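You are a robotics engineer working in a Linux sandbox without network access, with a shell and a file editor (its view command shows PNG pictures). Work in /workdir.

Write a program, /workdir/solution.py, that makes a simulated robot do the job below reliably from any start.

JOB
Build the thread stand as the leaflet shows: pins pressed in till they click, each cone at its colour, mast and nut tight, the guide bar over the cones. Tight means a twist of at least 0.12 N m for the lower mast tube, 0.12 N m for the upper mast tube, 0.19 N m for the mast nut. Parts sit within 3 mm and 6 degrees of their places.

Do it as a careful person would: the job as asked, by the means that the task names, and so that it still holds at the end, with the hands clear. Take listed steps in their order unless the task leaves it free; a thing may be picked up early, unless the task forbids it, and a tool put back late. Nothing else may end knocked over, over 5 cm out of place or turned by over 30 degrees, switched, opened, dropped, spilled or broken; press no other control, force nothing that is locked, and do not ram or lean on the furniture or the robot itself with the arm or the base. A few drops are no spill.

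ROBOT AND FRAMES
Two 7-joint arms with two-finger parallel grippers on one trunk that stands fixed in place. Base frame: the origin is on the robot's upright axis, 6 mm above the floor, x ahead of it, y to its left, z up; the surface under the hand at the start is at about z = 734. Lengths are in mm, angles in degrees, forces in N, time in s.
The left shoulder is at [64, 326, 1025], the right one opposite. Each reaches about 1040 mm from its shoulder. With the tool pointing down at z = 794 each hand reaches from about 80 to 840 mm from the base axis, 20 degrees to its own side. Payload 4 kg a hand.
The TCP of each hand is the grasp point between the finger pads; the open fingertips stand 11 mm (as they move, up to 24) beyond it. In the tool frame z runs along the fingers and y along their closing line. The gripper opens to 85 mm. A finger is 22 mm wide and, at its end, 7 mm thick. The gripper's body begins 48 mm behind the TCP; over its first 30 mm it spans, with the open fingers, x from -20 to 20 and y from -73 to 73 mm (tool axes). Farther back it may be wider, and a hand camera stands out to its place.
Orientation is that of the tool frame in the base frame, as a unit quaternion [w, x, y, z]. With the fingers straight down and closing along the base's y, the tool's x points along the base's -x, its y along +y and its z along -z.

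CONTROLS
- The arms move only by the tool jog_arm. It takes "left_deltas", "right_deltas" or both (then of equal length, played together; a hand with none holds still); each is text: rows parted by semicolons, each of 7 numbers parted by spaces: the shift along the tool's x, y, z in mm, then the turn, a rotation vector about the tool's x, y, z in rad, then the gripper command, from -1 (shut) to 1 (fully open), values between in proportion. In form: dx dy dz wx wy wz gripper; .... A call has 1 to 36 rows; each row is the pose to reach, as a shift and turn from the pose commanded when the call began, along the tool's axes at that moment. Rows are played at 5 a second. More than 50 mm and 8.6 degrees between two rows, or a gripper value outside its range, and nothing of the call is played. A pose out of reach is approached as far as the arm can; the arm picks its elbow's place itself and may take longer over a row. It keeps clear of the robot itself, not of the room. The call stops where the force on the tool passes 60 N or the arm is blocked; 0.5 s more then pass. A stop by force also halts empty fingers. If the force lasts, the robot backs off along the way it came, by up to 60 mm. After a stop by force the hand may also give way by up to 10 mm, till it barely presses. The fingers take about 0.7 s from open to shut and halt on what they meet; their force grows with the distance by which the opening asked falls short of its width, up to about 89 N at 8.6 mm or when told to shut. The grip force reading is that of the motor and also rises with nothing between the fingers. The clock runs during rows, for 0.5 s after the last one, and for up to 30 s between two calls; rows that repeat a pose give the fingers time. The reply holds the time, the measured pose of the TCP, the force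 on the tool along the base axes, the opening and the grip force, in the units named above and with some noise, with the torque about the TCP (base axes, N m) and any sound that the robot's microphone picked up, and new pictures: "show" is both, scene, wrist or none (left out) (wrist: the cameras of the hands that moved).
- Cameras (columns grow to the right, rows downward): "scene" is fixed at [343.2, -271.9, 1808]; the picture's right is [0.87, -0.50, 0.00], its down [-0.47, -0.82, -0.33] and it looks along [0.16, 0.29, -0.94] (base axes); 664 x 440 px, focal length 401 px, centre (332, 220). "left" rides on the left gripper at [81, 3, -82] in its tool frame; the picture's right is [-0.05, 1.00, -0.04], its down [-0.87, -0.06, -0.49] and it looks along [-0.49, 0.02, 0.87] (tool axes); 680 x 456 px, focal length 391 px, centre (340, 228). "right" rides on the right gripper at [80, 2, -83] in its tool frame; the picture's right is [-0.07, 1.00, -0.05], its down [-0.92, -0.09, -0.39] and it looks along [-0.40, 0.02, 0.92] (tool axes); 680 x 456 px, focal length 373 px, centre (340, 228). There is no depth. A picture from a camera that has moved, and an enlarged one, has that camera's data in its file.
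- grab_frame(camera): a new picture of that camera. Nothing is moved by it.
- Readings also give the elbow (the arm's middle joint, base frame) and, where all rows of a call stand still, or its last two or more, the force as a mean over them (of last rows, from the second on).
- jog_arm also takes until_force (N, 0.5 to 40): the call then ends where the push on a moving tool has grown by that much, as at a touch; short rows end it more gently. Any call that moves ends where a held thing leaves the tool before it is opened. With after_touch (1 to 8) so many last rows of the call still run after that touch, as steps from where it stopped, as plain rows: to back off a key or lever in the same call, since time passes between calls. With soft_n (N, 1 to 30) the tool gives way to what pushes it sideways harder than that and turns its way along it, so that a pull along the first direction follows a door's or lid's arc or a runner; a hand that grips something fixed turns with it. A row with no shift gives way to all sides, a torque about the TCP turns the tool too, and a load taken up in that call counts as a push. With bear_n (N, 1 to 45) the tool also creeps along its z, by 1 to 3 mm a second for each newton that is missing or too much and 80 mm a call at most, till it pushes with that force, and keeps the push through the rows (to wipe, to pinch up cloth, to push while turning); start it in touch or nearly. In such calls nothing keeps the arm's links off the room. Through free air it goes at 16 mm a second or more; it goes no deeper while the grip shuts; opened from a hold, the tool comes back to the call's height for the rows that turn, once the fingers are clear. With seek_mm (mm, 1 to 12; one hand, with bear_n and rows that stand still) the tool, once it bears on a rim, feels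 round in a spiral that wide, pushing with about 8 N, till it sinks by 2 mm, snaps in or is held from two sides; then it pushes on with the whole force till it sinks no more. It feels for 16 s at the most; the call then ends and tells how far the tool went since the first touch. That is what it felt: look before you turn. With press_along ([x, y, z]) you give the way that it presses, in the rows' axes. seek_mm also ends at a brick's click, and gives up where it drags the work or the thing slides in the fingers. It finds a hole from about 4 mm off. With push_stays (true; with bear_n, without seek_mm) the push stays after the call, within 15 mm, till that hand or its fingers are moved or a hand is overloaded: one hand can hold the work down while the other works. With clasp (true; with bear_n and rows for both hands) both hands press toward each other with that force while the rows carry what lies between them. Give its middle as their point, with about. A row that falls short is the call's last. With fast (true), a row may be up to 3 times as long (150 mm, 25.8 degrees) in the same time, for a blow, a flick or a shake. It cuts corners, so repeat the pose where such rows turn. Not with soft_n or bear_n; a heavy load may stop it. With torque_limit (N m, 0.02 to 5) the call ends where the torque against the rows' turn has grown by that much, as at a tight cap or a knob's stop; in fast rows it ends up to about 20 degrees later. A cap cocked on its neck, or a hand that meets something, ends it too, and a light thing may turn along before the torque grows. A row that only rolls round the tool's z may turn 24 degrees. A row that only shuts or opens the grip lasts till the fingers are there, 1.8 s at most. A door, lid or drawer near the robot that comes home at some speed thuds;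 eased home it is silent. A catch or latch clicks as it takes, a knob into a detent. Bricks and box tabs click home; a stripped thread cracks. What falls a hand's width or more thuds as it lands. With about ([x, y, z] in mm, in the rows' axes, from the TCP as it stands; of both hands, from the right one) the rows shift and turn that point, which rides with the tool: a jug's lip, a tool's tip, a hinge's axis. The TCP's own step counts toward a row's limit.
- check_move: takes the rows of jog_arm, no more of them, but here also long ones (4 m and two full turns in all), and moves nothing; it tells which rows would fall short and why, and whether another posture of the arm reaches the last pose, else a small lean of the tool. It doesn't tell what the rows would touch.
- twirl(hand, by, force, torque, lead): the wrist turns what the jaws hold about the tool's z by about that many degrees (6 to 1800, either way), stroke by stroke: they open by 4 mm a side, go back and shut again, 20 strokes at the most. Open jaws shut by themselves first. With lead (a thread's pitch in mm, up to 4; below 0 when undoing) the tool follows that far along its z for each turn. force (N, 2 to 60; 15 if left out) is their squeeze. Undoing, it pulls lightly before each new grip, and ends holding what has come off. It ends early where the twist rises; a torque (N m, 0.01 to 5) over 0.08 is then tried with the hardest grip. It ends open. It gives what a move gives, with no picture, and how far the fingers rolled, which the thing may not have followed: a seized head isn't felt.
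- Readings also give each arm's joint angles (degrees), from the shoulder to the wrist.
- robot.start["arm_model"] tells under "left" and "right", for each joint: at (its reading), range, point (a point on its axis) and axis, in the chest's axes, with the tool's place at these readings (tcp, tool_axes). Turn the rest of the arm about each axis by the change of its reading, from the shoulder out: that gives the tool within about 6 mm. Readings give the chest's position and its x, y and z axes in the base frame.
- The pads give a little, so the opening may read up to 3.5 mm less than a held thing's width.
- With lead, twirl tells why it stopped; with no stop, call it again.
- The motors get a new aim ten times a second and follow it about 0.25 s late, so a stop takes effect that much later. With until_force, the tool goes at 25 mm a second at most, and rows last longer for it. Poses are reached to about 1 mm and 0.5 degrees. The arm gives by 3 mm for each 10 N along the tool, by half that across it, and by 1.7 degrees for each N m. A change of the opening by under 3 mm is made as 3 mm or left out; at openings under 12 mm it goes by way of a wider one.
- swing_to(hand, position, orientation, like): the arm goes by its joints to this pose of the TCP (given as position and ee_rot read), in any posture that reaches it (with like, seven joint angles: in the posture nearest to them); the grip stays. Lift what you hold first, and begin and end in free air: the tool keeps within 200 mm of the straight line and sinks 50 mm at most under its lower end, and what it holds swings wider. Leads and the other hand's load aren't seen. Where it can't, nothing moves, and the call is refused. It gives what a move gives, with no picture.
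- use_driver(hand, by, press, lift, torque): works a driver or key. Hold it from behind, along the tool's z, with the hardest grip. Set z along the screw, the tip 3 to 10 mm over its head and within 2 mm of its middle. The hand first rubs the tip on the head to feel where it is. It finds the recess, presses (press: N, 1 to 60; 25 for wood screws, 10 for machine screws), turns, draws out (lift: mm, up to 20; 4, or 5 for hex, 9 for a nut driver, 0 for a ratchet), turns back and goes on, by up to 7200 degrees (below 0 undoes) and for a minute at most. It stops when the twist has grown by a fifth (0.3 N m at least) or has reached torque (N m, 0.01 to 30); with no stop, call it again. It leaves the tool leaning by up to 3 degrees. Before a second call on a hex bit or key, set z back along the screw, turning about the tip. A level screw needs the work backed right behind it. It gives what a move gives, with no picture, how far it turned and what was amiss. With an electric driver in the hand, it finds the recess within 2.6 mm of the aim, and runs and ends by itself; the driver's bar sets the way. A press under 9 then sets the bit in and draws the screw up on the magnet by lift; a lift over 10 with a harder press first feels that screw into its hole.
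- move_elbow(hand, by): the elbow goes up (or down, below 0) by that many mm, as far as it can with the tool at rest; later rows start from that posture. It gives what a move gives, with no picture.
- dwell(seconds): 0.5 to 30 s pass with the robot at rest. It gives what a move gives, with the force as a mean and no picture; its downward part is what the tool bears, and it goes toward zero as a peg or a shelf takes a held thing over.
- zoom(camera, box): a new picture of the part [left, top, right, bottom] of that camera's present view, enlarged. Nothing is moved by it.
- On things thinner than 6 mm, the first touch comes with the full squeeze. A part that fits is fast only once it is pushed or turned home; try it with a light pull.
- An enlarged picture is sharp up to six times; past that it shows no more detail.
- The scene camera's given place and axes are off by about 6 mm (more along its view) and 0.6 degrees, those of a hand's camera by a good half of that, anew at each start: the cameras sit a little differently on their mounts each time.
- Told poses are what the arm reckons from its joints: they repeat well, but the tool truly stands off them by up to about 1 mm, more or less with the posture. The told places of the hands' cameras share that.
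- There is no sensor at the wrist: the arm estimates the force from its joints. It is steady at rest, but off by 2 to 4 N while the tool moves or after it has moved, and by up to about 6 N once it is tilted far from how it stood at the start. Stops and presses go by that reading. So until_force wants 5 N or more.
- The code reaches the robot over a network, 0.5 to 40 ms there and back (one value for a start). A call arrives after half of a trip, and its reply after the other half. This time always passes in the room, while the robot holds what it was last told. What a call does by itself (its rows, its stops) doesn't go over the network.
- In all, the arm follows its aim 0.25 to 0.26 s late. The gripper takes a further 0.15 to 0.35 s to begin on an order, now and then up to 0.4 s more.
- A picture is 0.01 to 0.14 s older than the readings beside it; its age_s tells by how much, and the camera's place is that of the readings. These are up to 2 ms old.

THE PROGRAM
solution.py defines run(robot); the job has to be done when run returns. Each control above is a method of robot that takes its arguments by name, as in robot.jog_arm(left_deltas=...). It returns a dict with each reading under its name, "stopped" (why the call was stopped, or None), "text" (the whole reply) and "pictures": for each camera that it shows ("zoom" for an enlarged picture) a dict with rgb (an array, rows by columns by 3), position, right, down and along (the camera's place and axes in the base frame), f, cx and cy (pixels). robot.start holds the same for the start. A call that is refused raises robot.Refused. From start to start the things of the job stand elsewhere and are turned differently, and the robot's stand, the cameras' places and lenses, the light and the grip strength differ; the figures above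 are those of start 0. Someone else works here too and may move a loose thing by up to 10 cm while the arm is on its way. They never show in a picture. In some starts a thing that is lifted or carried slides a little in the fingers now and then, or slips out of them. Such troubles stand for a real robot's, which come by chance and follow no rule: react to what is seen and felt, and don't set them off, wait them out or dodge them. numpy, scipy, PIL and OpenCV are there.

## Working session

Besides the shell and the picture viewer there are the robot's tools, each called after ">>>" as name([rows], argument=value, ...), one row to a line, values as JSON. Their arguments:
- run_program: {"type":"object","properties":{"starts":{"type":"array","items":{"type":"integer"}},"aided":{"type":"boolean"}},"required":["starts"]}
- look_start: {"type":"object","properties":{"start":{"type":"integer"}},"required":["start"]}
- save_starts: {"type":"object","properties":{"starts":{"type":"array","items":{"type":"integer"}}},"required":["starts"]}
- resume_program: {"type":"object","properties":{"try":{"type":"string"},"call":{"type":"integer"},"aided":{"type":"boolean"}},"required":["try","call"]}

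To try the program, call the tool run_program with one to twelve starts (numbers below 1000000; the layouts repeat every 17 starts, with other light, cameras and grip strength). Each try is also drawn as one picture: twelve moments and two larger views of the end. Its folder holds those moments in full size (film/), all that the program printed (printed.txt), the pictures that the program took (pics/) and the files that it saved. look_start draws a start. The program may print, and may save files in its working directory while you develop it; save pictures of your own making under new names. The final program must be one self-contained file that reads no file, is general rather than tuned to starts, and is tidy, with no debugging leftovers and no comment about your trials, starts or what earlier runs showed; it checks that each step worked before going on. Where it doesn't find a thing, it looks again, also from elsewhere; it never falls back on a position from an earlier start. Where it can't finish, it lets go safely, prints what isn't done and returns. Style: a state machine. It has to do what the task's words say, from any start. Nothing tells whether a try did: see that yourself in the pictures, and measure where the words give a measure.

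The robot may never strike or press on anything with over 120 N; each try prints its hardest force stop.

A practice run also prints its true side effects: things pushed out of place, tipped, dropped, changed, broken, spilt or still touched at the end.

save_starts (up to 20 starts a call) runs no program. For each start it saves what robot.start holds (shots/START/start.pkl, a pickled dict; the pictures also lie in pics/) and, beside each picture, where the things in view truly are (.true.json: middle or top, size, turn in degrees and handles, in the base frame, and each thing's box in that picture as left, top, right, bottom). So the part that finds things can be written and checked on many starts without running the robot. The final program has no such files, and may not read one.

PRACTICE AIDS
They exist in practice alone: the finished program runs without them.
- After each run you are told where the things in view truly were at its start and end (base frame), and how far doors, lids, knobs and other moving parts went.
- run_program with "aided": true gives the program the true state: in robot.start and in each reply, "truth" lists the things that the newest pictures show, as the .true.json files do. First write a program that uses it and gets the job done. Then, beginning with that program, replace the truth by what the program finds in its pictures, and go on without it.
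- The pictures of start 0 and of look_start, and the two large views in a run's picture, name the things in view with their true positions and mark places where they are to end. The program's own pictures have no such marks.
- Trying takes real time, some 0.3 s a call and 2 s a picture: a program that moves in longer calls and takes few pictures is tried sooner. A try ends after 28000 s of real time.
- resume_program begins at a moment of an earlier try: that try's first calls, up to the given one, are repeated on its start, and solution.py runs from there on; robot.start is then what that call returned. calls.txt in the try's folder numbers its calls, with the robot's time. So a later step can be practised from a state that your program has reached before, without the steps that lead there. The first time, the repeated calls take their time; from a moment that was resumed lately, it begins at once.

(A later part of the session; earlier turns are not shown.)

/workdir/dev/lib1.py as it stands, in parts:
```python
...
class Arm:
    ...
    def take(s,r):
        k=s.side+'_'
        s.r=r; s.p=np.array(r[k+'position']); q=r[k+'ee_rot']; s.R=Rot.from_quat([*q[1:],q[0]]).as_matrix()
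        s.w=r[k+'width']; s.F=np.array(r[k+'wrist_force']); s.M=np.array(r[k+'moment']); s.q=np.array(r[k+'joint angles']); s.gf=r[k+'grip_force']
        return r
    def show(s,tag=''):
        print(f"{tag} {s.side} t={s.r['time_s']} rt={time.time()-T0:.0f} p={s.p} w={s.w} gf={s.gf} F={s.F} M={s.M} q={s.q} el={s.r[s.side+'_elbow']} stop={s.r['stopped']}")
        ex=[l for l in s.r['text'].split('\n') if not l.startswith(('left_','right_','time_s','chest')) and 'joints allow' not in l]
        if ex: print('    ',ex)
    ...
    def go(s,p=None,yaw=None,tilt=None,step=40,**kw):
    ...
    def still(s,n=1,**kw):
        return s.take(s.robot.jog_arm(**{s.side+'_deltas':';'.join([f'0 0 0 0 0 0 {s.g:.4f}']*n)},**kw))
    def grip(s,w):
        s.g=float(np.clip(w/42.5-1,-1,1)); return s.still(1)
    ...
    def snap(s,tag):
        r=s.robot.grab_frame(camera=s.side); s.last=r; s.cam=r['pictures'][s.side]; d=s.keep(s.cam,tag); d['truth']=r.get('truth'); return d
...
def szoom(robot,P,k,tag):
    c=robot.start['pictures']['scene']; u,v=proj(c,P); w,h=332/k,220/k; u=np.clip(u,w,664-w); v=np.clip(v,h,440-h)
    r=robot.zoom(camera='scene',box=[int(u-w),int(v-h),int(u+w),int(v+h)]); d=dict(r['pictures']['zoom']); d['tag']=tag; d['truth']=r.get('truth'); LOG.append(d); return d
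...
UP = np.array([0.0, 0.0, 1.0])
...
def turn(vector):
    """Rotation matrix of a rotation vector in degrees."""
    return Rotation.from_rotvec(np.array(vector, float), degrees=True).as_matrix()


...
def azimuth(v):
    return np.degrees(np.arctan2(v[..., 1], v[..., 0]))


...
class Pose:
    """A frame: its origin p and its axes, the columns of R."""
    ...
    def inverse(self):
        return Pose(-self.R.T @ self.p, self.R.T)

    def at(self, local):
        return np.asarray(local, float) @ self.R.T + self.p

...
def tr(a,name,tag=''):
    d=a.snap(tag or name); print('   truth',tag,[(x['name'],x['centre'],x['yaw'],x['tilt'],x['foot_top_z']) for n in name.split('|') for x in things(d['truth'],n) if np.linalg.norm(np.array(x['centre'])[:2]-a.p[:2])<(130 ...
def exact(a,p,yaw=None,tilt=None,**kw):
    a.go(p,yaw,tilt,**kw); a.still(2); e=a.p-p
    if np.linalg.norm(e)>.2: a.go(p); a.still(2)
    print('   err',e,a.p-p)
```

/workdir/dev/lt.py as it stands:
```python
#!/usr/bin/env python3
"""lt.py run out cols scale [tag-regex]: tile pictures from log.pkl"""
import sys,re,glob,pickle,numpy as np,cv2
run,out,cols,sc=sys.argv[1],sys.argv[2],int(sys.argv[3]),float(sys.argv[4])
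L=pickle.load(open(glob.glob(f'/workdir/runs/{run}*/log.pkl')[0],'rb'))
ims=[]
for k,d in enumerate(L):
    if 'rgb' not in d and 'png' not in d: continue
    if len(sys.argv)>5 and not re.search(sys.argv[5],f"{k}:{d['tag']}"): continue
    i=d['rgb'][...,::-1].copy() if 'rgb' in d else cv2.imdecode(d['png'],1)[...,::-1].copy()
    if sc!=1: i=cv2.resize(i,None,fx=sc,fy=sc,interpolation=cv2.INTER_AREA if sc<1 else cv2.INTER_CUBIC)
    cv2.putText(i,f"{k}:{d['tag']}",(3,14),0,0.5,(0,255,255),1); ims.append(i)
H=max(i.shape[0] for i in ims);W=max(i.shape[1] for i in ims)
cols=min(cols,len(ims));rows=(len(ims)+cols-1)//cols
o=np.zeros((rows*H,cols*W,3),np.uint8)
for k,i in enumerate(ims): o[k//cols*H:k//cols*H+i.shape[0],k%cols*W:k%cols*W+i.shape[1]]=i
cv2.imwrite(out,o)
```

```bash
cd /workdir
cat > dev/e4.py <<'E'
def main(robot):
    L=Arm(robot,'left'); R=Arm(robot,'right')
    R.show(); print(R.yaw); R.grip(30); R.go(R.p+[0,0,100]); R.go([420,-400,1030],yaw=120); R.show()
    b=Pose([541.25,24.23,757.8],turn(UP*67.97)); st=b.at([0,34.85*S,0]); h=b.at(np.array([96,-17.5,0])*S)
    p=np.array([513.6,249.7,749.3]); off=np.array([0,0,31.])
    L.grip(44); L.go(p+off+[0,0,110],yaw=-120); exact(L,p+off,step=15); L.grip(0); L.still(2); L.show('holder'); L.go(L.p+[0,0,110]); tr(L,'holder')
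    L.go(h+off+[0,0,100]); exact(L,h+off+[0,0,72],step=15); L.snap('over')
    L.go(h+off,step=4,until_force=8); L.show('touch'); print(L.p-off-h); L.grip(40); L.go(L.p+[0,0,100]); tr(L,'holder')
    L.go([420,380,1030],yaw=-180)
    p=np.array([440.2,-256.9,749.2]); off=np.array([0,0,72.])
    R.grip(62); R.go(p+off+[0,0,100],yaw=158); exact(R,p+off,step=15); R.snap('pre'); R.grip(35); R.still(2); R.show('cone'); R.go(R.p+[0,0,140]); tr(R,'yellow')
    R.go(p+off+[0,0,1],step=15); R.grip(62); R.go(p+off+[0,0,50]);R.go(yaw=30,tilt=-20); exact(R,p+off,step=15); R.grip(30); R.still(2); R.show('cone'); R.go(R.p+[0,0,140]); tr(R,'yellow')
    R.go(h+off+[-100,-100,130],yaw=200);R.go(h+off+[0,0,130]); exact(R,h+off+[0,0,72],step=15); R.snap('over')
    R.go(h+off,step=4,until_force=8); R.show('touch'); print(R.p-off-h); R.grip(55); R.go(R.p+[0,0,100]); tr(R,'yellow')
    tube=np.array([610.65,-190.5,749.3]); off=np.array([0,0,92.])
    R.grip(30); R.go(tube+off+[0,0,100],yaw=140,tilt=0); exact(R,tube+off,step=15); R.grip(0); R.still(2); R.show('tube'); R.go(R.p+[0,0,140]); tr(R,'upper')
    s2=st+UP*96*S; R.go(s2+off+[0,0,35],yaw=140); exact(R,s2+off+[0,0,14],step=15); R.snap('over')
    R.go(R.p-[0,0,16],step=2,until_force=6); R.show('touch'); print(R.p-off-s2); tr(R,'upper')
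    R.take(robot.twirl(hand='right',by=1800,force=30,torque=0.2,lead=1.25)); R.show('twirl'); print(R.p-off-s2); tr(R,'mast|base')
    def re(R):
        y=R.R[:,1]; yaw=np.degrees(np.arctan2(y[0],-y[1])); mid=40+R.q[6]; R.yaw=mid+(yaw-mid+180)%360-180; R.g=R.w/42.5-1
    re(R); R.grip(30); R.go(R.p+[0,0,70]); R.go([420,-300,1030],yaw=120); R.show()
    bar=Pose([590.84,310.32,766.19],turn(UP*80.83)@turn([4.2,0,0])); bar=bar*Pose([0,0,-16])
    g=bar.at([0,-28.5,0]); g[2]=749.3+1.8+24.3
    L.grip(28); L.go(g+[0,0,120],yaw=-189.2); exact(L,g,step=15); L.snap('pre'); L.grip(0); L.still(2); L.show('bar'); rel=Pose(L.p,L.R).inverse()*bar
    L.go(L.p+[0,0,255]); tr(L,'bar')
    s3=s2+UP*96*S; goal=Pose(s3,b.R)*rel.inverse(); yaw=azimuth(goal.R[:,0])%360-360; tilt=np.degrees(np.arcsin(goal.R[2,0])); print(goal.p,yaw,tilt)
    L.go(goal.p+[0,0,50],yaw=yaw,tilt=tilt); exact(L,goal.p+[0,0,31],step=15); L.snap('over'); tr(L,'bar')
    L.go(goal.p-[0,0,3],step=3,until_force=8); L.show('touch'); print(L.p-goal.p); tr(L,'bar'); L.grip(28); L.go(L.p+[0,0,70]); tr(L,'bar')
    L.go([420,380,1050],yaw=-180,tilt=0)
    p=np.array([469.8,-187.7,749.3]); off=np.array([0,0,27.])
    R.grip(42); R.go(p+off+[0,0,100],yaw=160); exact(R,p+off,step=15); R.grip(0); R.still(2); R.show('nut'); R.go(R.p+[0,0,260]); R.snap('nut')
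    s4=s3+UP*16; R.go(s4+off+[0,0,35],yaw=140); exact(R,s4+off+[0,0,14],step=15); R.snap('over')
    R.go(R.p-[0,0,16],step=2,until_force=6); R.show('touch'); print(R.p-off-s4); tr(R,'nut|bar')
    R.take(robot.twirl(hand='right',by=1800,force=30,torque=0.25,lead=1.25)); R.show('twirl'); print(R.p-off-s4); tr(R,'mast|base|bar')
    R.take(robot.twirl(hand='right',by=100,force=30,torque=0.4,lead=1.25)); R.show('twirl'); print(R.p-off-s4); tr(R,'mast|base|bar')
    re(R); R.grip(50); R.go(R.p+[0,0,50]); R.go([420,-300,1050],yaw=120); R.show()
E
cat dev/lib1.py dev/e4.py > solution.py
```

```text
(no output)
```

>>> resume_program(try="009_start15", call=98, aided=true)

```text
start 15: the program ran to its end; ended at 372 s after 132 calls; force stops 0; side effects: stand nut was dropped, not set down; picture: runs/010_start15/film.png
truly, at the start (base frame, mm): thread stand base middle [603.0, 19.0, 754.0], turned 60.0 degrees; cone holder middle [483.0, 441.0, 765.0], turned 150.0 degrees; red thread cone middle [451.0, -374.0, 793.0], turned -27.0 degrees; cone holder middle [480.0, 375.0, 765.0], turned -12.0 degrees; yellow thread cone middle [440.0, -257.0, 793.0], turned -94.0 degrees; cone holder middle [514.0, 250.0, 765.0], turned -154.0 degrees; green thread cone middle [595.0, -481.0, 784.0], turned -33.0 degrees; cone holder middle [456.0, 321.0, 765.0], turned -139.0 degrees; blue thread cone middle [586.0, -359.0, 793.0], turned 59.0 degrees; thread guide bar middle [616.0, 306.0, 756.0], turned 80.0 degrees; spool pin middle [559.0, 402.0, 790.0], turned -9.0 degrees; spool pin middle [573.0, 356.0, 788.0], turned -23.0 degrees; spool pin middle [547.0, 323.0, 790.0], turned 80.0 degrees; spool pin middle [541.0, 284.0, 790.0], turned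 -9.0 degrees; lower mast tube middle [522.0, -220.0, 804.0], turned 52.0 degrees; upper mast tube middle [611.0, -191.0, 812.0], turned 137.0 degrees
truly, at the end (base frame, mm): thread stand base middle [541.0, 24.0, 754.0], turned 68.0 degrees; cone holder middle [483.0, 441.0, 765.0], turned 150.0 degrees; red thread cone middle [451.0, -374.0, 793.0], turned -27.0 degrees; cone holder middle [480.0, 375.0, 765.0], turned -12.0 degrees; yellow thread cone middle [594.0, 109.0, 809.0], turned 75.0 degrees; green thread cone middle [595.0, -481.0, 784.0], turned -33.0 degrees; cone holder middle [456.0, 321.0, 765.0], turned -139.0 degrees; blue thread cone middle [586.0, -359.0, 793.0], turned 59.0 degrees; thread guide bar middle [558.0, 4.0, 765.0], turned 72.0 degrees; spool pin middle [559.0, 402.0, 790.0], turned -9.0 degrees; spool pin middle [547.0, 323.0, 790.0], turned 80.0 degrees; spool pin middle [571.0, 48.0, 786.0], turned -10.0 degrees; lower mast tube middle [508.0, 38.0, 813.0], turned 104.0 degrees; upper mast tube middle [613.0, -187.0, 812.0], turned 131.0 degrees; mast nut middle [506.0, 39.0, 870.0], turned -56.0 degrees; thread cone board middle [509.0, -282.0, 749.0], turned -97.0 degrees
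 el=[398.0, 484.1, 1221.8] stop=None
   truth  [('thread guide bar', [616.0, 304.0, 1011.0], 81.0, 4, [999.0, 1023.0])]
[533.09  27.21 981.42] -202.1505306915669 -4.008735319439273
   err [-0.89 -0.21 -0.12] [0.21 0.29 0.28]
   truth  [('thread guide bar', [532.0, 28.0, 993.0], 68.0, 1, [984.0, 1003.0])]
touch left t=313.9 rt=481 p=[533.2  26.8 977.8] w=14.1 gf=71.9 F=[ 0.7 -0.3 -0.3] M=[ 0.03 -0.17  0.12] q=[  5.5  47.  -59.9  69.6  41.7  80.9 141.9] el=[362.8, 309.0, 1316.1] stop=None
[ 0.11 -0.41 -3.62]
   truth  [('thread guide bar', [532.0, 27.0, 959.0], 68.0, 1, [950.0, 968.0])]
   truth  [('thread guide bar', [558.0, 4.0, 765.0], 72.0, 175, [753.0, 776.0])]
   err [ 0.  -0.8  0.5] [-0.5  0.1  0.4]
nut right t=328.2 rt=500 p=[ 469.5 -187.8  776.2] w=27.7 gf=71.7 F=[0.7 0.7 1.9] M=[-0.11  0.2  -0.18] q=[ 10.7  40.  -11.8 108.2  13.3  33.2 128.9] el=[326.1, -286.0, 1348.0] stop=None
   err [ 0.06 -0.33 -0.3 ] [-0.44 -0.03  0.2 ]
touch right t=339.2 rt=519 p=[507.8  37.7 995.4] w=27.7 gf=72.0 F=[ 1.9 -2.4  1.3] M=[ 0.17  0.42 -0.03] q=[ 33.4  40.5 -12.7  58.    8.1  82.4  95.7] el=[290.0, -185.1, 1345.8] stop=None
[-0.34  0.07 -2.2 ]
   truth  [('thread guide bar', [558.0, 4.0, 765.0], 72.0, 175, [753.0, 776.0])]
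twirl right t=364.2 rt=553 p=[507.2  37.3 991.5] w=0.0 gf=53.3 F=[ 0.4 -0.7  2.6] M=[ 0.01  0.23 -0.21] q=[41.  39.6  3.4 59.2 -1.9 81.3  1.7] el=[266.0, -158.0, 1349.1] stop=the grip shut on nothing
     ['heard: thud', 'fingers rolled: 280.0', 'strokes: 2', 'stopped: the grip shut on nothing']
[-0.94 -0.33 -6.1 ]
   truth  [('lower mast tube', [508.0, 38.0, 813.0], 104.0, 0, [758.0, 867.0]), ('thread stand base', [541.0, 24.0, 754.0], 68.0, 0, [740.0, 768.0]), ('thread guide bar', [558.0, 4.0, 765.0], 72.0, 175, [753.0, 776.0])]
twirl right t=366.3 rt=556 p=[507.2  37.3 991.5] w=0.0 gf=53.5 F=[ 0.4 -0.8  2.5] M=[ 0.01  0.22 -0.23] q=[41.  39.6  3.4 59.2 -1.9 81.3  1.7] el=[266.0, -158.0, 1349.1] stop=the jaws are shut, and hold nothing
     ['fingers rolled: 0.0', 'strokes: 0', 'stopped: the jaws are shut, and hold nothing']
[-0.94 -0.33 -6.1 ]
   truth  [('lower mast tube', [508.0, 38.0, 813.0], 104.0, 0, [758.0, 867.0]), ('thread stand base', [541.0, 24.0, 754.0], 68.0, 0, [740.0, 768.0]), ('thread guide bar', [558.0, 4.0, 765.0], 72.0, 175, [753.0, 776.0])]
 right t=372.3 rt=563 p=[ 419.9 -299.7 1048.7] w=50.2 gf=0.0 F=[ 0.3 -0.5  0.5] M=[ 0.02  0.18 -0.11] q=[ -0.6   8.4  -5.9  96.9   0.7  75.  114.6] el=[120.9, -336.1, 1441.0] stop=None
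```

```bash
cd /workdir; sed -e 's/ el=\[[^]]*\]//' -e 's/ q=\[[^]]*\]//' $(ls -d runs/*|tail -1)/printed.txt | grep -v '^   err\|"stopped in' | cut -c1-260 | head -32
```

```text
 right t=179.0 rt=271 p=[508.4  38.  850.3] w=19.4 gf=0.0 F=[ 2.  -0.6  0.1] M=[ 0.11  0.45 -0.25] stop=None
-76.35351593083269
 right t=189.0 rt=280 p=[ 420.1 -399.9 1030.3] w=30.4 gf=0.0 F=[ 1.2 -2.1  0.2] M=[ 0.27  0.6  -0.09] stop=None
holder left t=199.4 rt=294 p=[513.6 249.2 780.3] w=25.8 gf=72.3 F=[2.1 0.2 0.1] M=[0.12 0.28 0.19] stop=None
   truth  [('cone holder', [514.0, 249.0, 875.0], -154.0, 0, [859.0, 891.0])]
touch left t=210.0 rt=315 p=[594.6 108.2 792.1] w=25.5 gf=72.4 F=[-1.2 -1.7  4.9] M=[ 0.09 -0.06  0.03] stop=None
[-0.19 -0.52  3.3 ]
   truth  [('cone holder', [595.0, 109.0, 777.0], -154.0, 0, [761.0, 793.0])]
cone right t=226.8 rt=338 p=[ 440.  -256.6  821.8] w=42.9 gf=70.6 F=[-0.2 -0.6  4. ] M=[ 0.46  0.3  -0.29] stop=None
   truth  [('yellow thread cone', [440.0, -256.0, 931.0], -94.0, 0, [887.0, 975.0])]
cone right t=244.8 rt=363 p=[ 440.6 -256.7  820.7] w=45.2 gf=71.8 F=[ 0.3 -1.   0.2] M=[ 0.13  0.05 -0.19] stop=None
   truth  [('yellow thread cone', [441.0, -256.0, 932.0], -95.0, 0, [888.0, 976.0])]
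touch right t=262.7 rt=398 p=[594.8 109.4 836.7] w=45.2 gf=71.8 F=[ 1.  -0.6  2.3] M=[0.09 0.53 0.06] stop=stopped in row 18 (right hand): the force on the tool changed by as much as was asked; the commanded pose now lies on the row's line, as far along as the
[0.01 0.68 6.9 ]
   truth  [('yellow thread cone', [594.0, 109.0, 809.0], 75.0, 0, [765.0, 852.0])]
tube right t=276.1 rt=416 p=[ 610.4 -189.6  841.3] w=12.9 gf=72.4 F=[2.2 1.1 1.8] M=[ 0.02  0.48 -0.11] stop=None
   truth  [('upper mast tube', [614.0, -184.0, 812.0], 131.0, 3, [749.0, 876.0])]
touch right t=285.2 rt=435 p=[508.4  37.2 945.1] w=0.0 gf=57.5 F=[ 1.7 -1.9  0.5] M=[ 0.29  0.34 -0.09] stop=None
[ 0.26 -0.43 -3.1 ]
   truth  []
twirl right t=287.2 rt=439 p=[508.5  37.2 945.5] w=0.0 gf=57.5 F=[ 1.6 -2.   0.6] M=[ 0.32  0.33 -0.1 ] stop=the jaws are shut, and hold nothing
     ['fingers rolled: 0.0', 'strokes: 0', 'stopped: the jaws are shut, and hold nothing']
[ 0.36 -0.43 -2.7 ]
   truth  [('lower mast tube', [508.0, 38.0, 813.0], 104.0, 0, [758.0, 867.0]), ('thread stand base', [541.0, 24.0, 754.0], 68.0, 0, [740.0, 768.0])]
 right t=291.8 rt=444 p=[ 419.8 -300.8 1032. ] w=30.0 gf=0.0 F=[ 1.1 -0.4  0.9] M=[ 0.16  0.44 -0.15] stop=None
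bar left t=303.4 rt=460 p=[618.2 305.6 775. ] w=14.1 gf=71.5 F=[ 1.1 -0.3  0.8] M=[0.07 0.09 0.09] stop=None
   truth  [('thread guide bar', [616.0, 304.0, 1011.0], 81.0, 4, [999.0, 1023.0])]
[533.09  27.21 981.42] -202.1505306915669 -4.008735319439273
   truth  [('thread guide bar', [532.0, 28.0, 993.0], 68.0, 1, [984.0, 1003.0])]
touch left t=313.9 rt=481 p=[533.2  26.8 977.8] w=14.1 gf=71.9 F=[ 0.7 -0.3 -0.3] M=[ 0.03 -0.17  0.12] stop=None
[ 0.11 -0.41 -3.62]
   truth  [('thread guide bar', [532.0, 27.0, 959.0], 68.0, 1, [950.0, 968.0])]
```

```bash
cd /workdir && dev/lt.py 009 v/b.png 4 .7 'over|lifted'; dev/lt.py 010 v/a.png 4 .7 'over|pre|upper'; python3 -c "
import cv2,numpy as np
a=cv2.imread('v/a.png');b=cv2.imread('v/b.png');cv2.imwrite('v/a.png',np.vstack([b[:319],a[:638]]))"; sed -n 50,70p runs/010_start15/calls.txt | tr '\n' ';'; grep -n ' 27[0-9]\.' runs/010_start15/calls.txt
```

```text
50 56.1 s jog_arm;51 57.0 s jog_arm;52 57.7 s jog_arm;53 59.4 s jog_arm;54 59.4 s grab_frame;55 60.7 s jog_arm;56 61.6 s jog_arm;57 61.6 s grab_frame;58 63.4 s jog_arm;59 63.4 s grab_frame;60 65.1 s jog_arm;61 66.8 s jog_arm;62 67.7 s jog_arm;63 68.4 s jog_arm;64 69.3 s jog_arm;65 69.3 s zoom;66 71.3 s jog_arm;67 73.0 s jog_arm;68 73.0 s grab_frame;69 74.8 s jog_arm;70 74.8 s grab_frame;161:161 271.2 s jog_arm
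162:162 272.1 s jog_arm
163:163 272.8 s jog_arm
164:164 273.7 s jog_arm
165:165 275.2 s jog_arm
166:166 276.1 s jog_arm
167:167 277.5 s jog_arm
168:168 277.5 s grab_frame
169:169 279.4 s jog_arm
```

View /workdir/v/a.png

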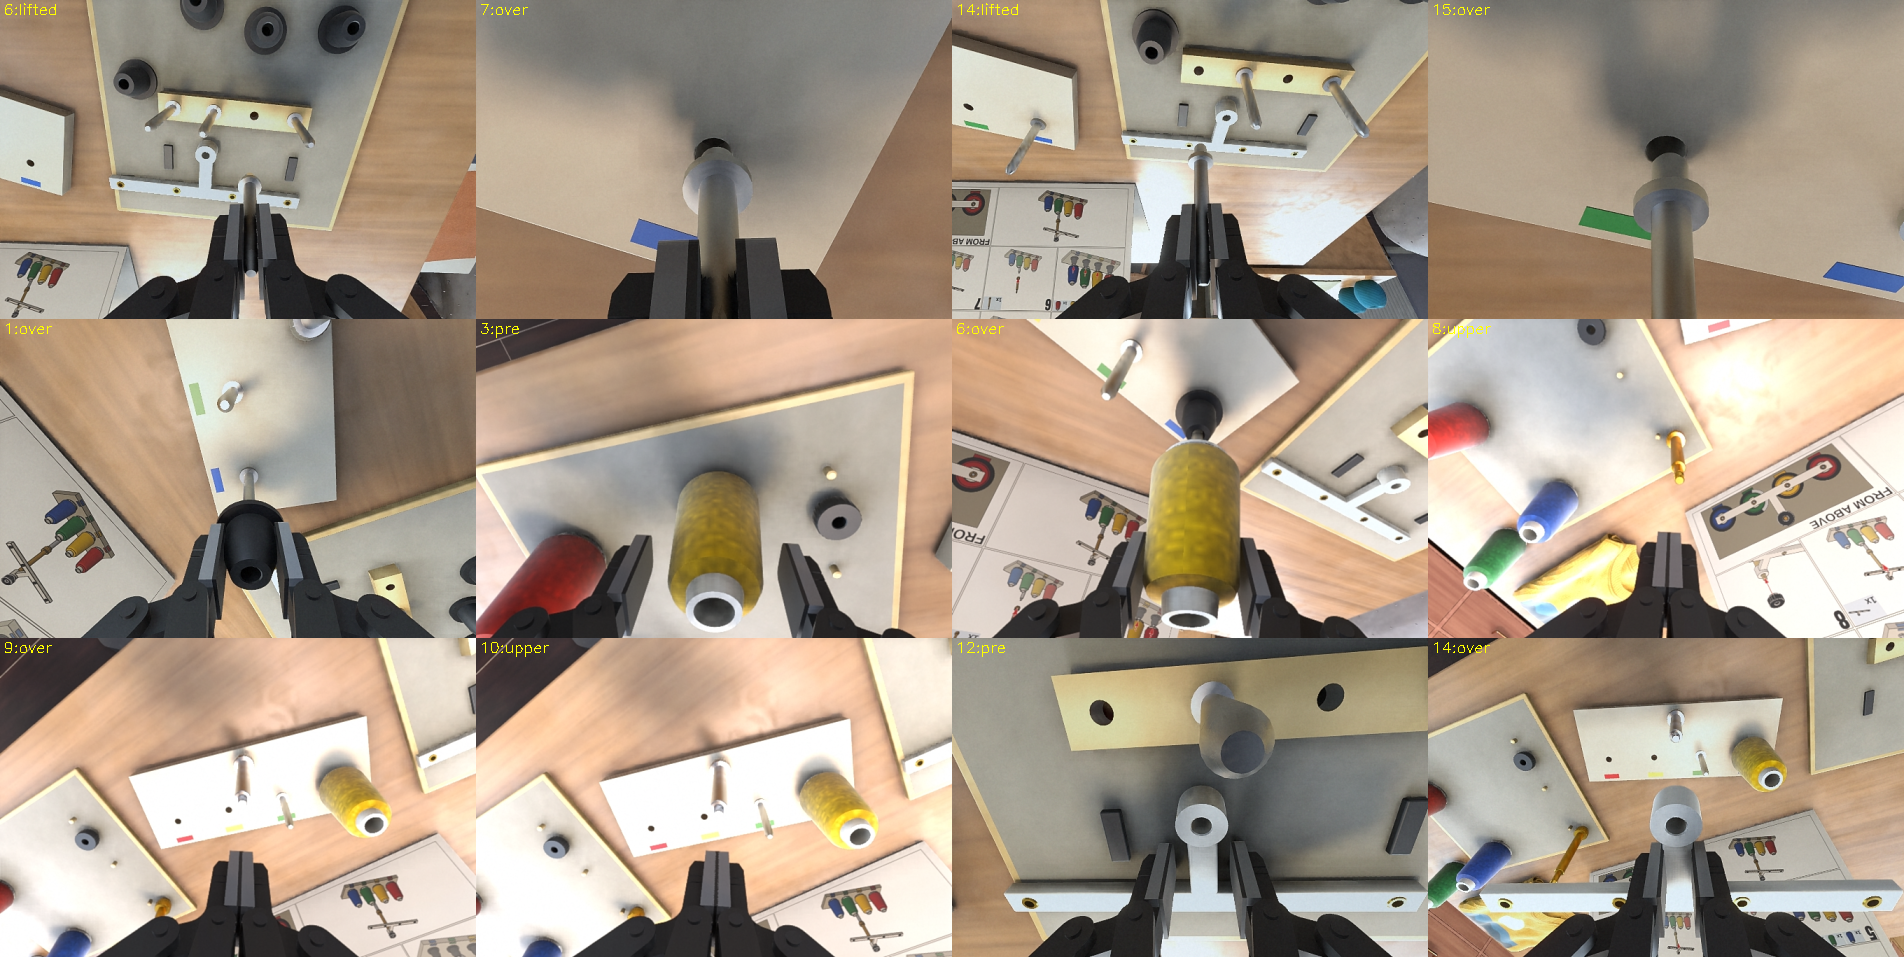

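```bash
cd /workdir
python3 - <<'E'
s=open('/workdir/dev/e4.py').read()
a=s.index("    R.show(); print(R.yaw)"); b=s.index("    b=Pose"); c=s.index("    p=np.array([513.6"); d=s.index("    tube=np.array")
s=s[:a]+"    R.show(); print(R.yaw)\n"+s[b:c]+s[d:]
s=s.replace("[610.65,-190.5,749.3]","[613,-187,749.3]").replace("    R.grip(30); R.go(tube","    robot.dwell(seconds=3); R.grip(30); R.go(tube")
s=s.replace("tr(R,'upper')\n    s2","tr(R,'upper'); R.show(); assert R.w>8\n    s2").replace("tr(L,'bar')\n    s3","tr(L,'bar'); assert L.w>8\n    s3").replace("R.snap('nut')","R.snap('nut'); assert R.w>20")
s=s.replace("turn([4.2,0,0])","turn([3.7,0,0])").replace("L.go([420,380,1050],yaw=-180,tilt=0)","L.go([420,380,1050],yaw=-180,tilt=0); szoom(robot,s3,6,'s_bar')").replace("R.take(robot.twirl(hand='right',by=1800,force=30,torque=0.25","szoom(robot,s3,6,'s_nut'); R.take(robot.twirl(hand='right',by=1800,force=30,torque=0.25")
s+="    szoom(robot,s3,6,'s_end'); szoom(robot,s2,6,'s_joint')\n"
open('/workdir/dev/e5.py','w').write(s)
E
cat dev/lib1.py dev/e5.py > solution.py
```

```text
(no output)
```

>>> resume_program(try="010_start15", call=167, aided=true)

```text
start 15: the program crashed; ended at 400 s after 48 calls; force stops 0; side effects: none; picture: runs/011_start15/film.png
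truly, at the start (base frame, mm): thread stand base middle [603.0, 19.0, 754.0], turned 60.0 degrees; cone holder middle [483.0, 441.0, 765.0], turned 150.0 degrees; red thread cone middle [451.0, -374.0, 793.0], turned -27.0 degrees; cone holder middle [480.0, 375.0, 765.0], turned -12.0 degrees; yellow thread cone middle [440.0, -257.0, 793.0], turned -94.0 degrees; cone holder middle [514.0, 250.0, 765.0], turned -154.0 degrees; green thread cone middle [595.0, -481.0, 784.0], turned -33.0 degrees; cone holder middle [456.0, 321.0, 765.0], turned -139.0 degrees; blue thread cone middle [586.0, -359.0, 793.0], turned 59.0 degrees; thread guide bar middle [616.0, 306.0, 756.0], turned 80.0 degrees; spool pin middle [559.0, 402.0, 790.0], turned -9.0 degrees; spool pin middle [573.0, 356.0, 788.0], turned -23.0 degrees; spool pin middle [547.0, 323.0, 790.0], turned 80.0 degrees; spool pin middle [541.0, 284.0, 790.0], turned -9.0 degrees; lower mast tube middle [522.0, -220.0, 804.0], turned 52.0 degrees; upper mast tube middle [611.0, -191.0, 812.0], turned 137.0 degrees
truly, at the end (base frame, mm): thread stand base middle [541.0, 24.0, 754.0], turned 68.0 degrees; cone holder middle [483.0, 441.0, 765.0], turned 150.0 degrees; red thread cone middle [451.0, -374.0, 793.0], turned -27.0 degrees; cone holder middle [480.0, 375.0, 765.0], turned -12.0 degrees; yellow thread cone middle [594.0, 108.0, 809.0], turned 79.0 degrees; green thread cone middle [595.0, -481.0, 784.0], turned -33.0 degrees; cone holder middle [456.0, 321.0, 765.0], turned -139.0 degrees; blue thread cone middle [586.0, -359.0, 793.0], turned 59.0 degrees; thread guide bar middle [532.0, 29.0, 973.0], turned 70.0 degrees; spool pin middle [559.0, 402.0, 790.0], turned -9.0 degrees; spool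 pin middle [547.0, 323.0, 790.0], turned 80.0 degrees; spool pin middle [570.0, 48.0, 786.0], turned -10.0 degrees; lower mast tube middle [508.0, 38.0, 813.0], turned 104.0 degrees; upper mast tube middle [508.0, 38.0, 921.0], turned -88.0 degrees; mast nut middle [470.0, -187.0, 756.0], turned -109.0 degrees; thread cone board middle [509.0, -282.0, 749.0], turned -97.0 degrees
 stop=the twist at the wrist rose to the torque asked for
     ['fingers rolled: 936.0', 'strokes: 7', 'stopped: the twist at the wrist rose to the torque asked for']
[0.36 0.07 1.4 ]
   truth  [('lower mast tube', [508.0, 38.0, 813.0], 104.0, 0, [758.0, 867.0]), ('upper mast tube', [508.0, 38.0, 921.0], -88.0, 0, [857.0, 984.0]), ('thread stand base', [541.0, 24.0, 754.0], 68.0, 0, [740.0, 768.0])]
 right t=374.2 rt=325 p=[ 420.  -300.2 1029.5] w=30.4 gf=0.0 F=[-1.1 -0.6  0.4] M=[ 0.    0.22 -0.15] q=[ -5.3   9.  -11.2 100.    1.5  70.9 114.2] el=[123.8, -342.1, 1440.7] stop=None
   err [-0.1  -0.85  0.5 ] [ 0.2   0.55 -0.7 ]
bar left t=385.6 rt=338 p=[618.1 306.5 774.7] w=14.1 gf=71.6 F=[ 0.4  0.8 -0.4] M=[ 0.02 -0.07 -0.02] q=[-23.   62.4 -51.8  80.1  51.8  62.7 151.3] el=[397.9, 482.1, 1224.0] stop=None
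   truth  [('thread guide bar', [615.0, 307.0, 1012.0], 81.0, 5, [1000.0, 1023.0])]
[533.3   28.06 980.87] -201.92080562201096 -3.6909428377175737
   err [-0.3   0.04  0.93] [-0.4   0.14 -0.17]
   truth  [('thread guide bar', [532.0, 29.0, 993.0], 68.0, 1, [984.0, 1002.0])]
touch left t=395.1 rt=357 p=[533.5  27.7 999.5] w=14.1 gf=72.0 F=[1.  0.2 0.9] M=[0.02 0.15 0.2 ] q=[  5.7  45.7 -60.1  67.3  40.7  83.3 142.8] el=[357.1, 308.9, 1323.1] stop=stopped in row 8 (left hand): the force on the tool changed by as much as was asked; the commanded pose now lies on the row's line, as far along as the tool got
     ["stopped in row 8 (left hand): the force on the tool changed by as much as was asked; the commanded pose now lies on the row's line, as far along as the tool got"]
[ 0.2  -0.36 18.63]
   truth  [('thread guide bar', [533.0, 28.0, 981.0], 68.0, 1, [971.0, 990.0])]
   truth  [('thread guide bar', [532.0, 29.0, 973.0], 70.0, 4, [961.0, 986.0])]
Traceback (most recent call last):
  File "solution.py", line 77, in run
    try: main(robot)
         ~~~~^^^^^^^
  File "solution.py", line 271, in main
    L.go([420,380,1050],yaw=-180,tilt=0); szoom(robot,s3,6,'s_bar')
                                          ~~~~~^^^^^^^^^^^^^^^^^^^^
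  File "solution.py", line 66, in szoom
    c=robot.start['pictures']['scene']; u,v=proj(c,P); w,h=332/k,220/k; u=np.clip(u,w,664-w); v=np.clip(v,h,440-h)
      ~~~~~~~~~~~~~~~~~~~~~~~^^^^^^^^^
KeyError: 'scene'
```

```bash
cd /workdir; sed -e 's/ el=\[[^]]*\]//' -e 's/ q=\[[^]]*\]//' $(ls -d runs/*|tail -1)/printed.txt | grep -v '^   err\|"stopped in' | cut -c1-360 | head -18
```

```text
 right t=274.9 rt=134 p=[ 609.8 -189.6  983.7] w=12.9 gf=71.4 F=[ 0.  -2.  -0.7] M=[ 0.35  0.08 -0.18] stop=None
140.268296195198
tube right t=287.1 rt=151 p=[ 613.5 -187.4  840.9] w=12.9 gf=71.5 F=[ 0.6 -1.7  0.4] M=[ 0.26  0.38 -0.14] stop=None
   truth  [('upper mast tube', [612.0, -187.0, 952.0], 132.0, 1, [889.0, 1015.0])]
 right t=288.4 rt=154 p=[ 612.3 -187.   980.7] w=12.9 gf=71.5 F=[ 1.6 -1.5 -1.8] M=[ 0.15  0.27 -0.24] stop=None
touch right t=295.6 rt=167 p=[508.4  38.  952.9] w=12.9 gf=71.6 F=[ 1.4 -1.1  2.6] M=[ 0.22  0.53 -0.18] stop=stopped in row 7 (right hand): the force on the tool changed by as much as was asked; the commanded pose now lies on the row's line, as far along as the tool got
[0.26 0.37 4.7 ]
   truth  [('upper mast tube', [508.0, 38.0, 924.0], 132.0, 0, [861.0, 987.0])]
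twirl right t=367.2 rt=317 p=[508.5  37.7 949.6] w=19.8 gf=0.1 F=[ 0.4 -1.6  1.3] M=[ 0.29  0.15 -0.39] stop=the twist at the wrist rose to the torque asked for
     ['fingers rolled: 936.0', 'strokes: 7', 'stopped: the twist at the wrist rose to the torque asked for']
[0.36 0.07 1.4 ]
   truth  [('lower mast tube', [508.0, 38.0, 813.0], 104.0, 0, [758.0, 867.0]), ('upper mast tube', [508.0, 38.0, 921.0], -88.0, 0, [857.0, 984.0]), ('thread stand base', [541.0, 24.0, 754.0], 68.0, 0, [740.0, 768.0])]
 right t=374.2 rt=325 p=[ 420.  -300.2 1029.5] w=30.4 gf=0.0 F=[-1.1 -0.6  0.4] M=[ 0.    0.22 -0.15] stop=None
bar left t=385.6 rt=338 p=[618.1 306.5 774.7] w=14.1 gf=71.6 F=[ 0.4  0.8 -0.4] M=[ 0.02 -0.07 -0.02] stop=None
   truth  [('thread guide bar', [615.0, 307.0, 1012.0], 81.0, 5, [1000.0, 1023.0])]
[533.3   28.06 980.87] -201.92080562201096 -3.6909428377175737
   truth  [('thread guide bar', [532.0, 29.0, 993.0], 68.0, 1, [984.0, 1002.0])]
touch left t=395.1 rt=357 p=[533.5  27.7 999.5] w=14.1 gf=72.0 F=[1.  0.2 0.9] M=[0.02 0.15 0.2 ] stop=stopped in row 8 (left hand): the force on the tool changed by as much as was asked; the commanded pose now lies on the row's line, as far along as the tool got
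```

```bash
cd /workdir && tail -8 runs/011_start15/calls.txt; python3 - <<'E'
s=open('/workdir/dev/e5.py').read()
a=s.index("    tube=np.array"); b=s.index("    L.go([420,380,1050]")
s=s[:a]+'''    robot.start['pictures'].update(robot.grab_frame(camera='scene')['pictures'])
    s2=st+UP*96*S; s3=s2+UP*96*S; gp=np.array([533.3,28.06,980.87])
    def re(R):
        y=R.R[:,1]; yaw=np.degrees(np.arctan2(y[0],-y[1])); mid=40+R.q[6]; R.yaw=mid+(yaw-mid+180)%360-180; R.g=R.w/42.5-1
    L.still(3,bear_n=10,seek_mm=2.5,press_along=list(L.R.T@-UP)); L.show('seek'); print(L.p-gp); tr(L,'bar')
    L.go(L.p-[0,0,20],step=3,until_force=8); L.show('touch'); print(L.p-gp); tr(L,'bar'); L.grip(28); L.go(L.p+[0,0,70]); tr(L,'bar')
'''+s[b:]
open('/workdir/dev/e6.py','w').write(s)
E
cat dev/lib1.py dev/e6.py > solution.py
```

```text
208 393.0 s grab_frame
209 393.1 s grab_frame
210 395.1 s jog_arm
211 395.1 s grab_frame
212 396.3 s jog_arm
213 397.2 s jog_arm
214 397.2 s grab_frame
215 399.7 s jog_arm
```

>>> resume_program(try="011_start15", call=210, aided=true)

```text
start 15: the program ran to its end; ended at 525 s after 39 calls; force stops 0; side effects: none; picture: runs/012_start15/film.png
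truly, at the start (base frame, mm): thread stand base middle [603.0, 19.0, 754.0], turned 60.0 degrees; cone holder middle [483.0, 441.0, 765.0], turned 150.0 degrees; red thread cone middle [451.0, -374.0, 793.0], turned -27.0 degrees; cone holder middle [480.0, 375.0, 765.0], turned -12.0 degrees; yellow thread cone middle [440.0, -257.0, 793.0], turned -94.0 degrees; cone holder middle [514.0, 250.0, 765.0], turned -154.0 degrees; green thread cone middle [595.0, -481.0, 784.0], turned -33.0 degrees; cone holder middle [456.0, 321.0, 765.0], turned -139.0 degrees; blue thread cone middle [586.0, -359.0, 793.0], turned 59.0 degrees; thread guide bar middle [616.0, 306.0, 756.0], turned 80.0 degrees; spool pin middle [559.0, 402.0, 790.0], turned -9.0 degrees; spool pin middle [573.0, 356.0, 788.0], turned -23.0 degrees; spool pin middle [547.0, 323.0, 790.0], turned 80.0 degrees; spool pin middle [541.0, 284.0, 790.0], turned -9.0 degrees; lower mast tube middle [522.0, -220.0, 804.0], turned 52.0 degrees; upper mast tube middle [611.0, -191.0, 812.0], turned 137.0 degrees
truly, at the end (base frame, mm): thread stand base middle [541.0, 24.0, 754.0], turned 68.0 degrees; cone holder middle [483.0, 441.0, 765.0], turned 150.0 degrees; red thread cone middle [451.0, -374.0, 793.0], turned -27.0 degrees; cone holder middle [480.0, 375.0, 765.0], turned -12.0 degrees; yellow thread cone middle [593.0, 108.0, 809.0], turned 79.0 degrees; green thread cone middle [595.0, -481.0, 784.0], turned -33.0 degrees; cone holder middle [456.0, 321.0, 765.0], turned -139.0 degrees; blue thread cone middle [586.0, -359.0, 793.0], turned 59.0 degrees; thread guide bar middle [531.0, 27.0, 964.0], turned 66.0 degrees; spool pin middle [559.0, 402.0, 790.0], turned -9.0 degrees; spool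 pin middle [547.0, 323.0, 790.0], turned 80.0 degrees; spool pin middle [570.0, 48.0, 786.0], turned -10.0 degrees; lower mast tube middle [508.0, 38.0, 813.0], turned 104.0 degrees; upper mast tube middle [508.0, 38.0, 921.0], turned -88.0 degrees; mast nut middle [508.0, 38.0, 983.0], turned -149.0 degrees; thread cone board middle [509.0, -282.0, 749.0], turned -97.0 degrees
uide bar', [532.0, 28.0, 965.0], 68.0, 1, [955.0, 974.0])]
   truth  [('thread guide bar', [531.0, 27.0, 964.0], 66.0, 3, [954.0, 974.0])]
   err [ 0.6 -1.   0.7] [-0.2  0.6 -0.2]
nut right t=415.2 rt=261 p=[ 469.6 -187.1  776.3] w=27.7 gf=71.7 F=[ 1.3 -3.3  2.2] M=[0.39 0.51 0.06] q=[  7.8  40.6 -16.2 108.   18.6  33.9 124.1] el=[331.2, -297.8, 1345.0] stop=None
   err [-0.14 -0.03  0.4 ] [-0.04 -0.03  0.5 ]
touch right t=425.9 rt=283 p=[ 508.3   38.2 1006.9] w=27.7 gf=71.9 F=[ 1.2 -0.8  1.1] M=[ 0.01  0.31 -0.07] q=[ 31.1  40.9 -18.3  56.1  11.7  84.6  93.8] el=[296.9, -194.0, 1344.0] stop=stopped in row 7 (right hand): the force on the tool changed by as much as was asked; the commanded pose now lies on the row's line, as far along as the tool got
     ["stopped in row 7 (right hand): the force on the tool changed by as much as was asked; the commanded pose now lies on the row's line, as far along as the tool got"]
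[0.16 0.57 9.3 ]
   truth  [('mast nut', [509.0, 38.0, 987.0], -129.0, 0, [980.0, 995.0]), ('thread guide bar', [532.0, 27.0, 964.0], 66.0, 3, [953.0, 974.0])]
twirl right t=492.2 rt=435 p=[ 509.    38.2 1003.6] w=41.0 gf=0.0 F=[ 0.1 -0.6  1.5] M=[ 0.13  0.19 -0.1 ] q=[  54.3   41.2   32.9   58.3  -20.5   85.2 -167.2] el=[229.0, -107.0, 1338.9] stop=None
     ['fingers rolled: 1000.0', 'strokes: 6']
[0.86 0.57 6.  ]
   truth  [('lower mast tube', [508.0, 38.0, 813.0], 104.0, 0, [758.0, 867.0]), ('upper mast tube', [508.0, 38.0, 921.0], -88.0, 0, [857.0, 984.0]), ('mast nut', [508.0, 38.0, 984.0], -49.0, 0, [976.0, 991.0]), ('thread stand base', [541.0, 24.0, 754.0], 68.0, 0, [740.0, 768.0]), ('thread guide bar', [531.0, 27.0, 964.0], 66.0, 3, [954.0, 974.0])]
twirl right t=514.5 rt=481 p=[ 508.1   38.9 1003.9] w=41.0 gf=0.0 F=[-0.4 -1.7  2. ] M=[ 0.21  0.09 -0.09] q=[  52.1   40.8   27.8   57.5  -17.2   85.3 -149.4] el=[234.8, -114.9, 1340.9] stop=None
     ['fingers rolled: 100.0', 'strokes: 2']
[-0.04  1.27  6.3 ]
   truth  [('lower mast tube', [508.0, 38.0, 813.0], 104.0, 0, [758.0, 867.0]), ('upper mast tube', [508.0, 38.0, 921.0], -88.0, 0, [857.0, 984.0]), ('mast nut', [508.0, 38.0, 983.0], -149.0, 0, [976.0, 991.0]), ('thread stand base', [541.0, 24.0, 754.0], 68.0, 0, [740.0, 768.0]), ('thread guide bar', [531.0, 27.0, 964.0], 66.0, 3, [954.0, 974.0])]
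 right t=524.7 rt=490 p=[ 420.6 -300.7 1049.9] w=50.5 gf=0.0 F=[ 0.3 -1.4  1.9] M=[ 0.25  0.27 -0.16] q=[ -2.5   8.2  -7.6  97.    0.7  74.8 114.7] el=[118.8, -337.8, 1441.0] stop=None
```

```bash
cd /workdir; sed -e 's/ el=\[[^]]*\]//' -e 's/ q=\[[^]]*\]//' $(ls -d runs/*|tail -1)/printed.txt | grep -v '^   err\|"stopped in' | cut -c1-400 | head -14; dev/lt.py 012 v/a.png 3 1 's_|:over|[45]:nut$'
```

```text
 right t=395.1 rt=225 p=[ 420.5 -299.7 1029.4] w=30.4 gf=0.1 F=[ 1.2 -0.2  1.1] M=[ 0.07  0.33 -0.26] stop=stopped in row 8 (left hand): the force on the tool changed by as much as was asked; the commanded pose now lies on the row's line, as far along as the tool got
120.25415987908195
seek left t=399.4 rt=239 p=[533.4  27.5 983.3] w=14.1 gf=71.4 F=[ 0.9 -0.6  0.8] M=[0.1  0.23 0.11] stop=stopped in row 3 (left hand): it sank and bears again, or is held from two sides; the commanded pose is now the measured one
     ['the left tool went since the first touch: [0.0, -0.3, -16.2]', 'stopped in row 3 (left hand): it sank and bears again, or is held from two sides; the commanded pose is now the measured one']
[ 0.1  -0.56  2.43]
   truth  [('thread guide bar', [532.0, 28.0, 964.0], 68.0, 2, [955.0, 974.0])]
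touch left t=400.7 rt=243 p=[533.   27.7 983.7] w=14.1 gf=71.7 F=[ 1.2 -0.9  0.1] M=[ 0.25  0.1  -0.01] stop=stopped in row 4 (left hand): the force on the tool changed by as much as was asked; the commanded pose now lies on the row's line, as far along as the tool got
[-0.3  -0.36  2.83]
   truth  [('thread guide bar', [532.0, 28.0, 965.0], 68.0, 1, [955.0, 974.0])]
   truth  [('thread guide bar', [531.0, 27.0, 964.0], 66.0, 3, [954.0, 974.0])]
nut right t=415.2 rt=261 p=[ 469.6 -187.1  776.3] w=27.7 gf=71.7 F=[ 1.3 -3.3  2.2] M=[0.39 0.51 0.06] stop=None
touch right t=425.9 rt=283 p=[ 508.3   38.2 1006.9] w=27.7 gf=71.9 F=[ 1.2 -0.8  1.1] M=[ 0.01  0.31 -0.07] stop=stopped in row 7 (right hand): the force on the tool changed by as much as was asked; the commanded pose now lies on the row's line, as far along as the tool got
[0.16 0.57 9.3 ]
   truth  [('mast nut', [509.0, 38.0, 987.0], -129.0, 0, [980.0, 995.0]), ('thread guide bar', [532.0, 27.0, 964.0], 66.0, 3, [953.0, 974.0])]
```

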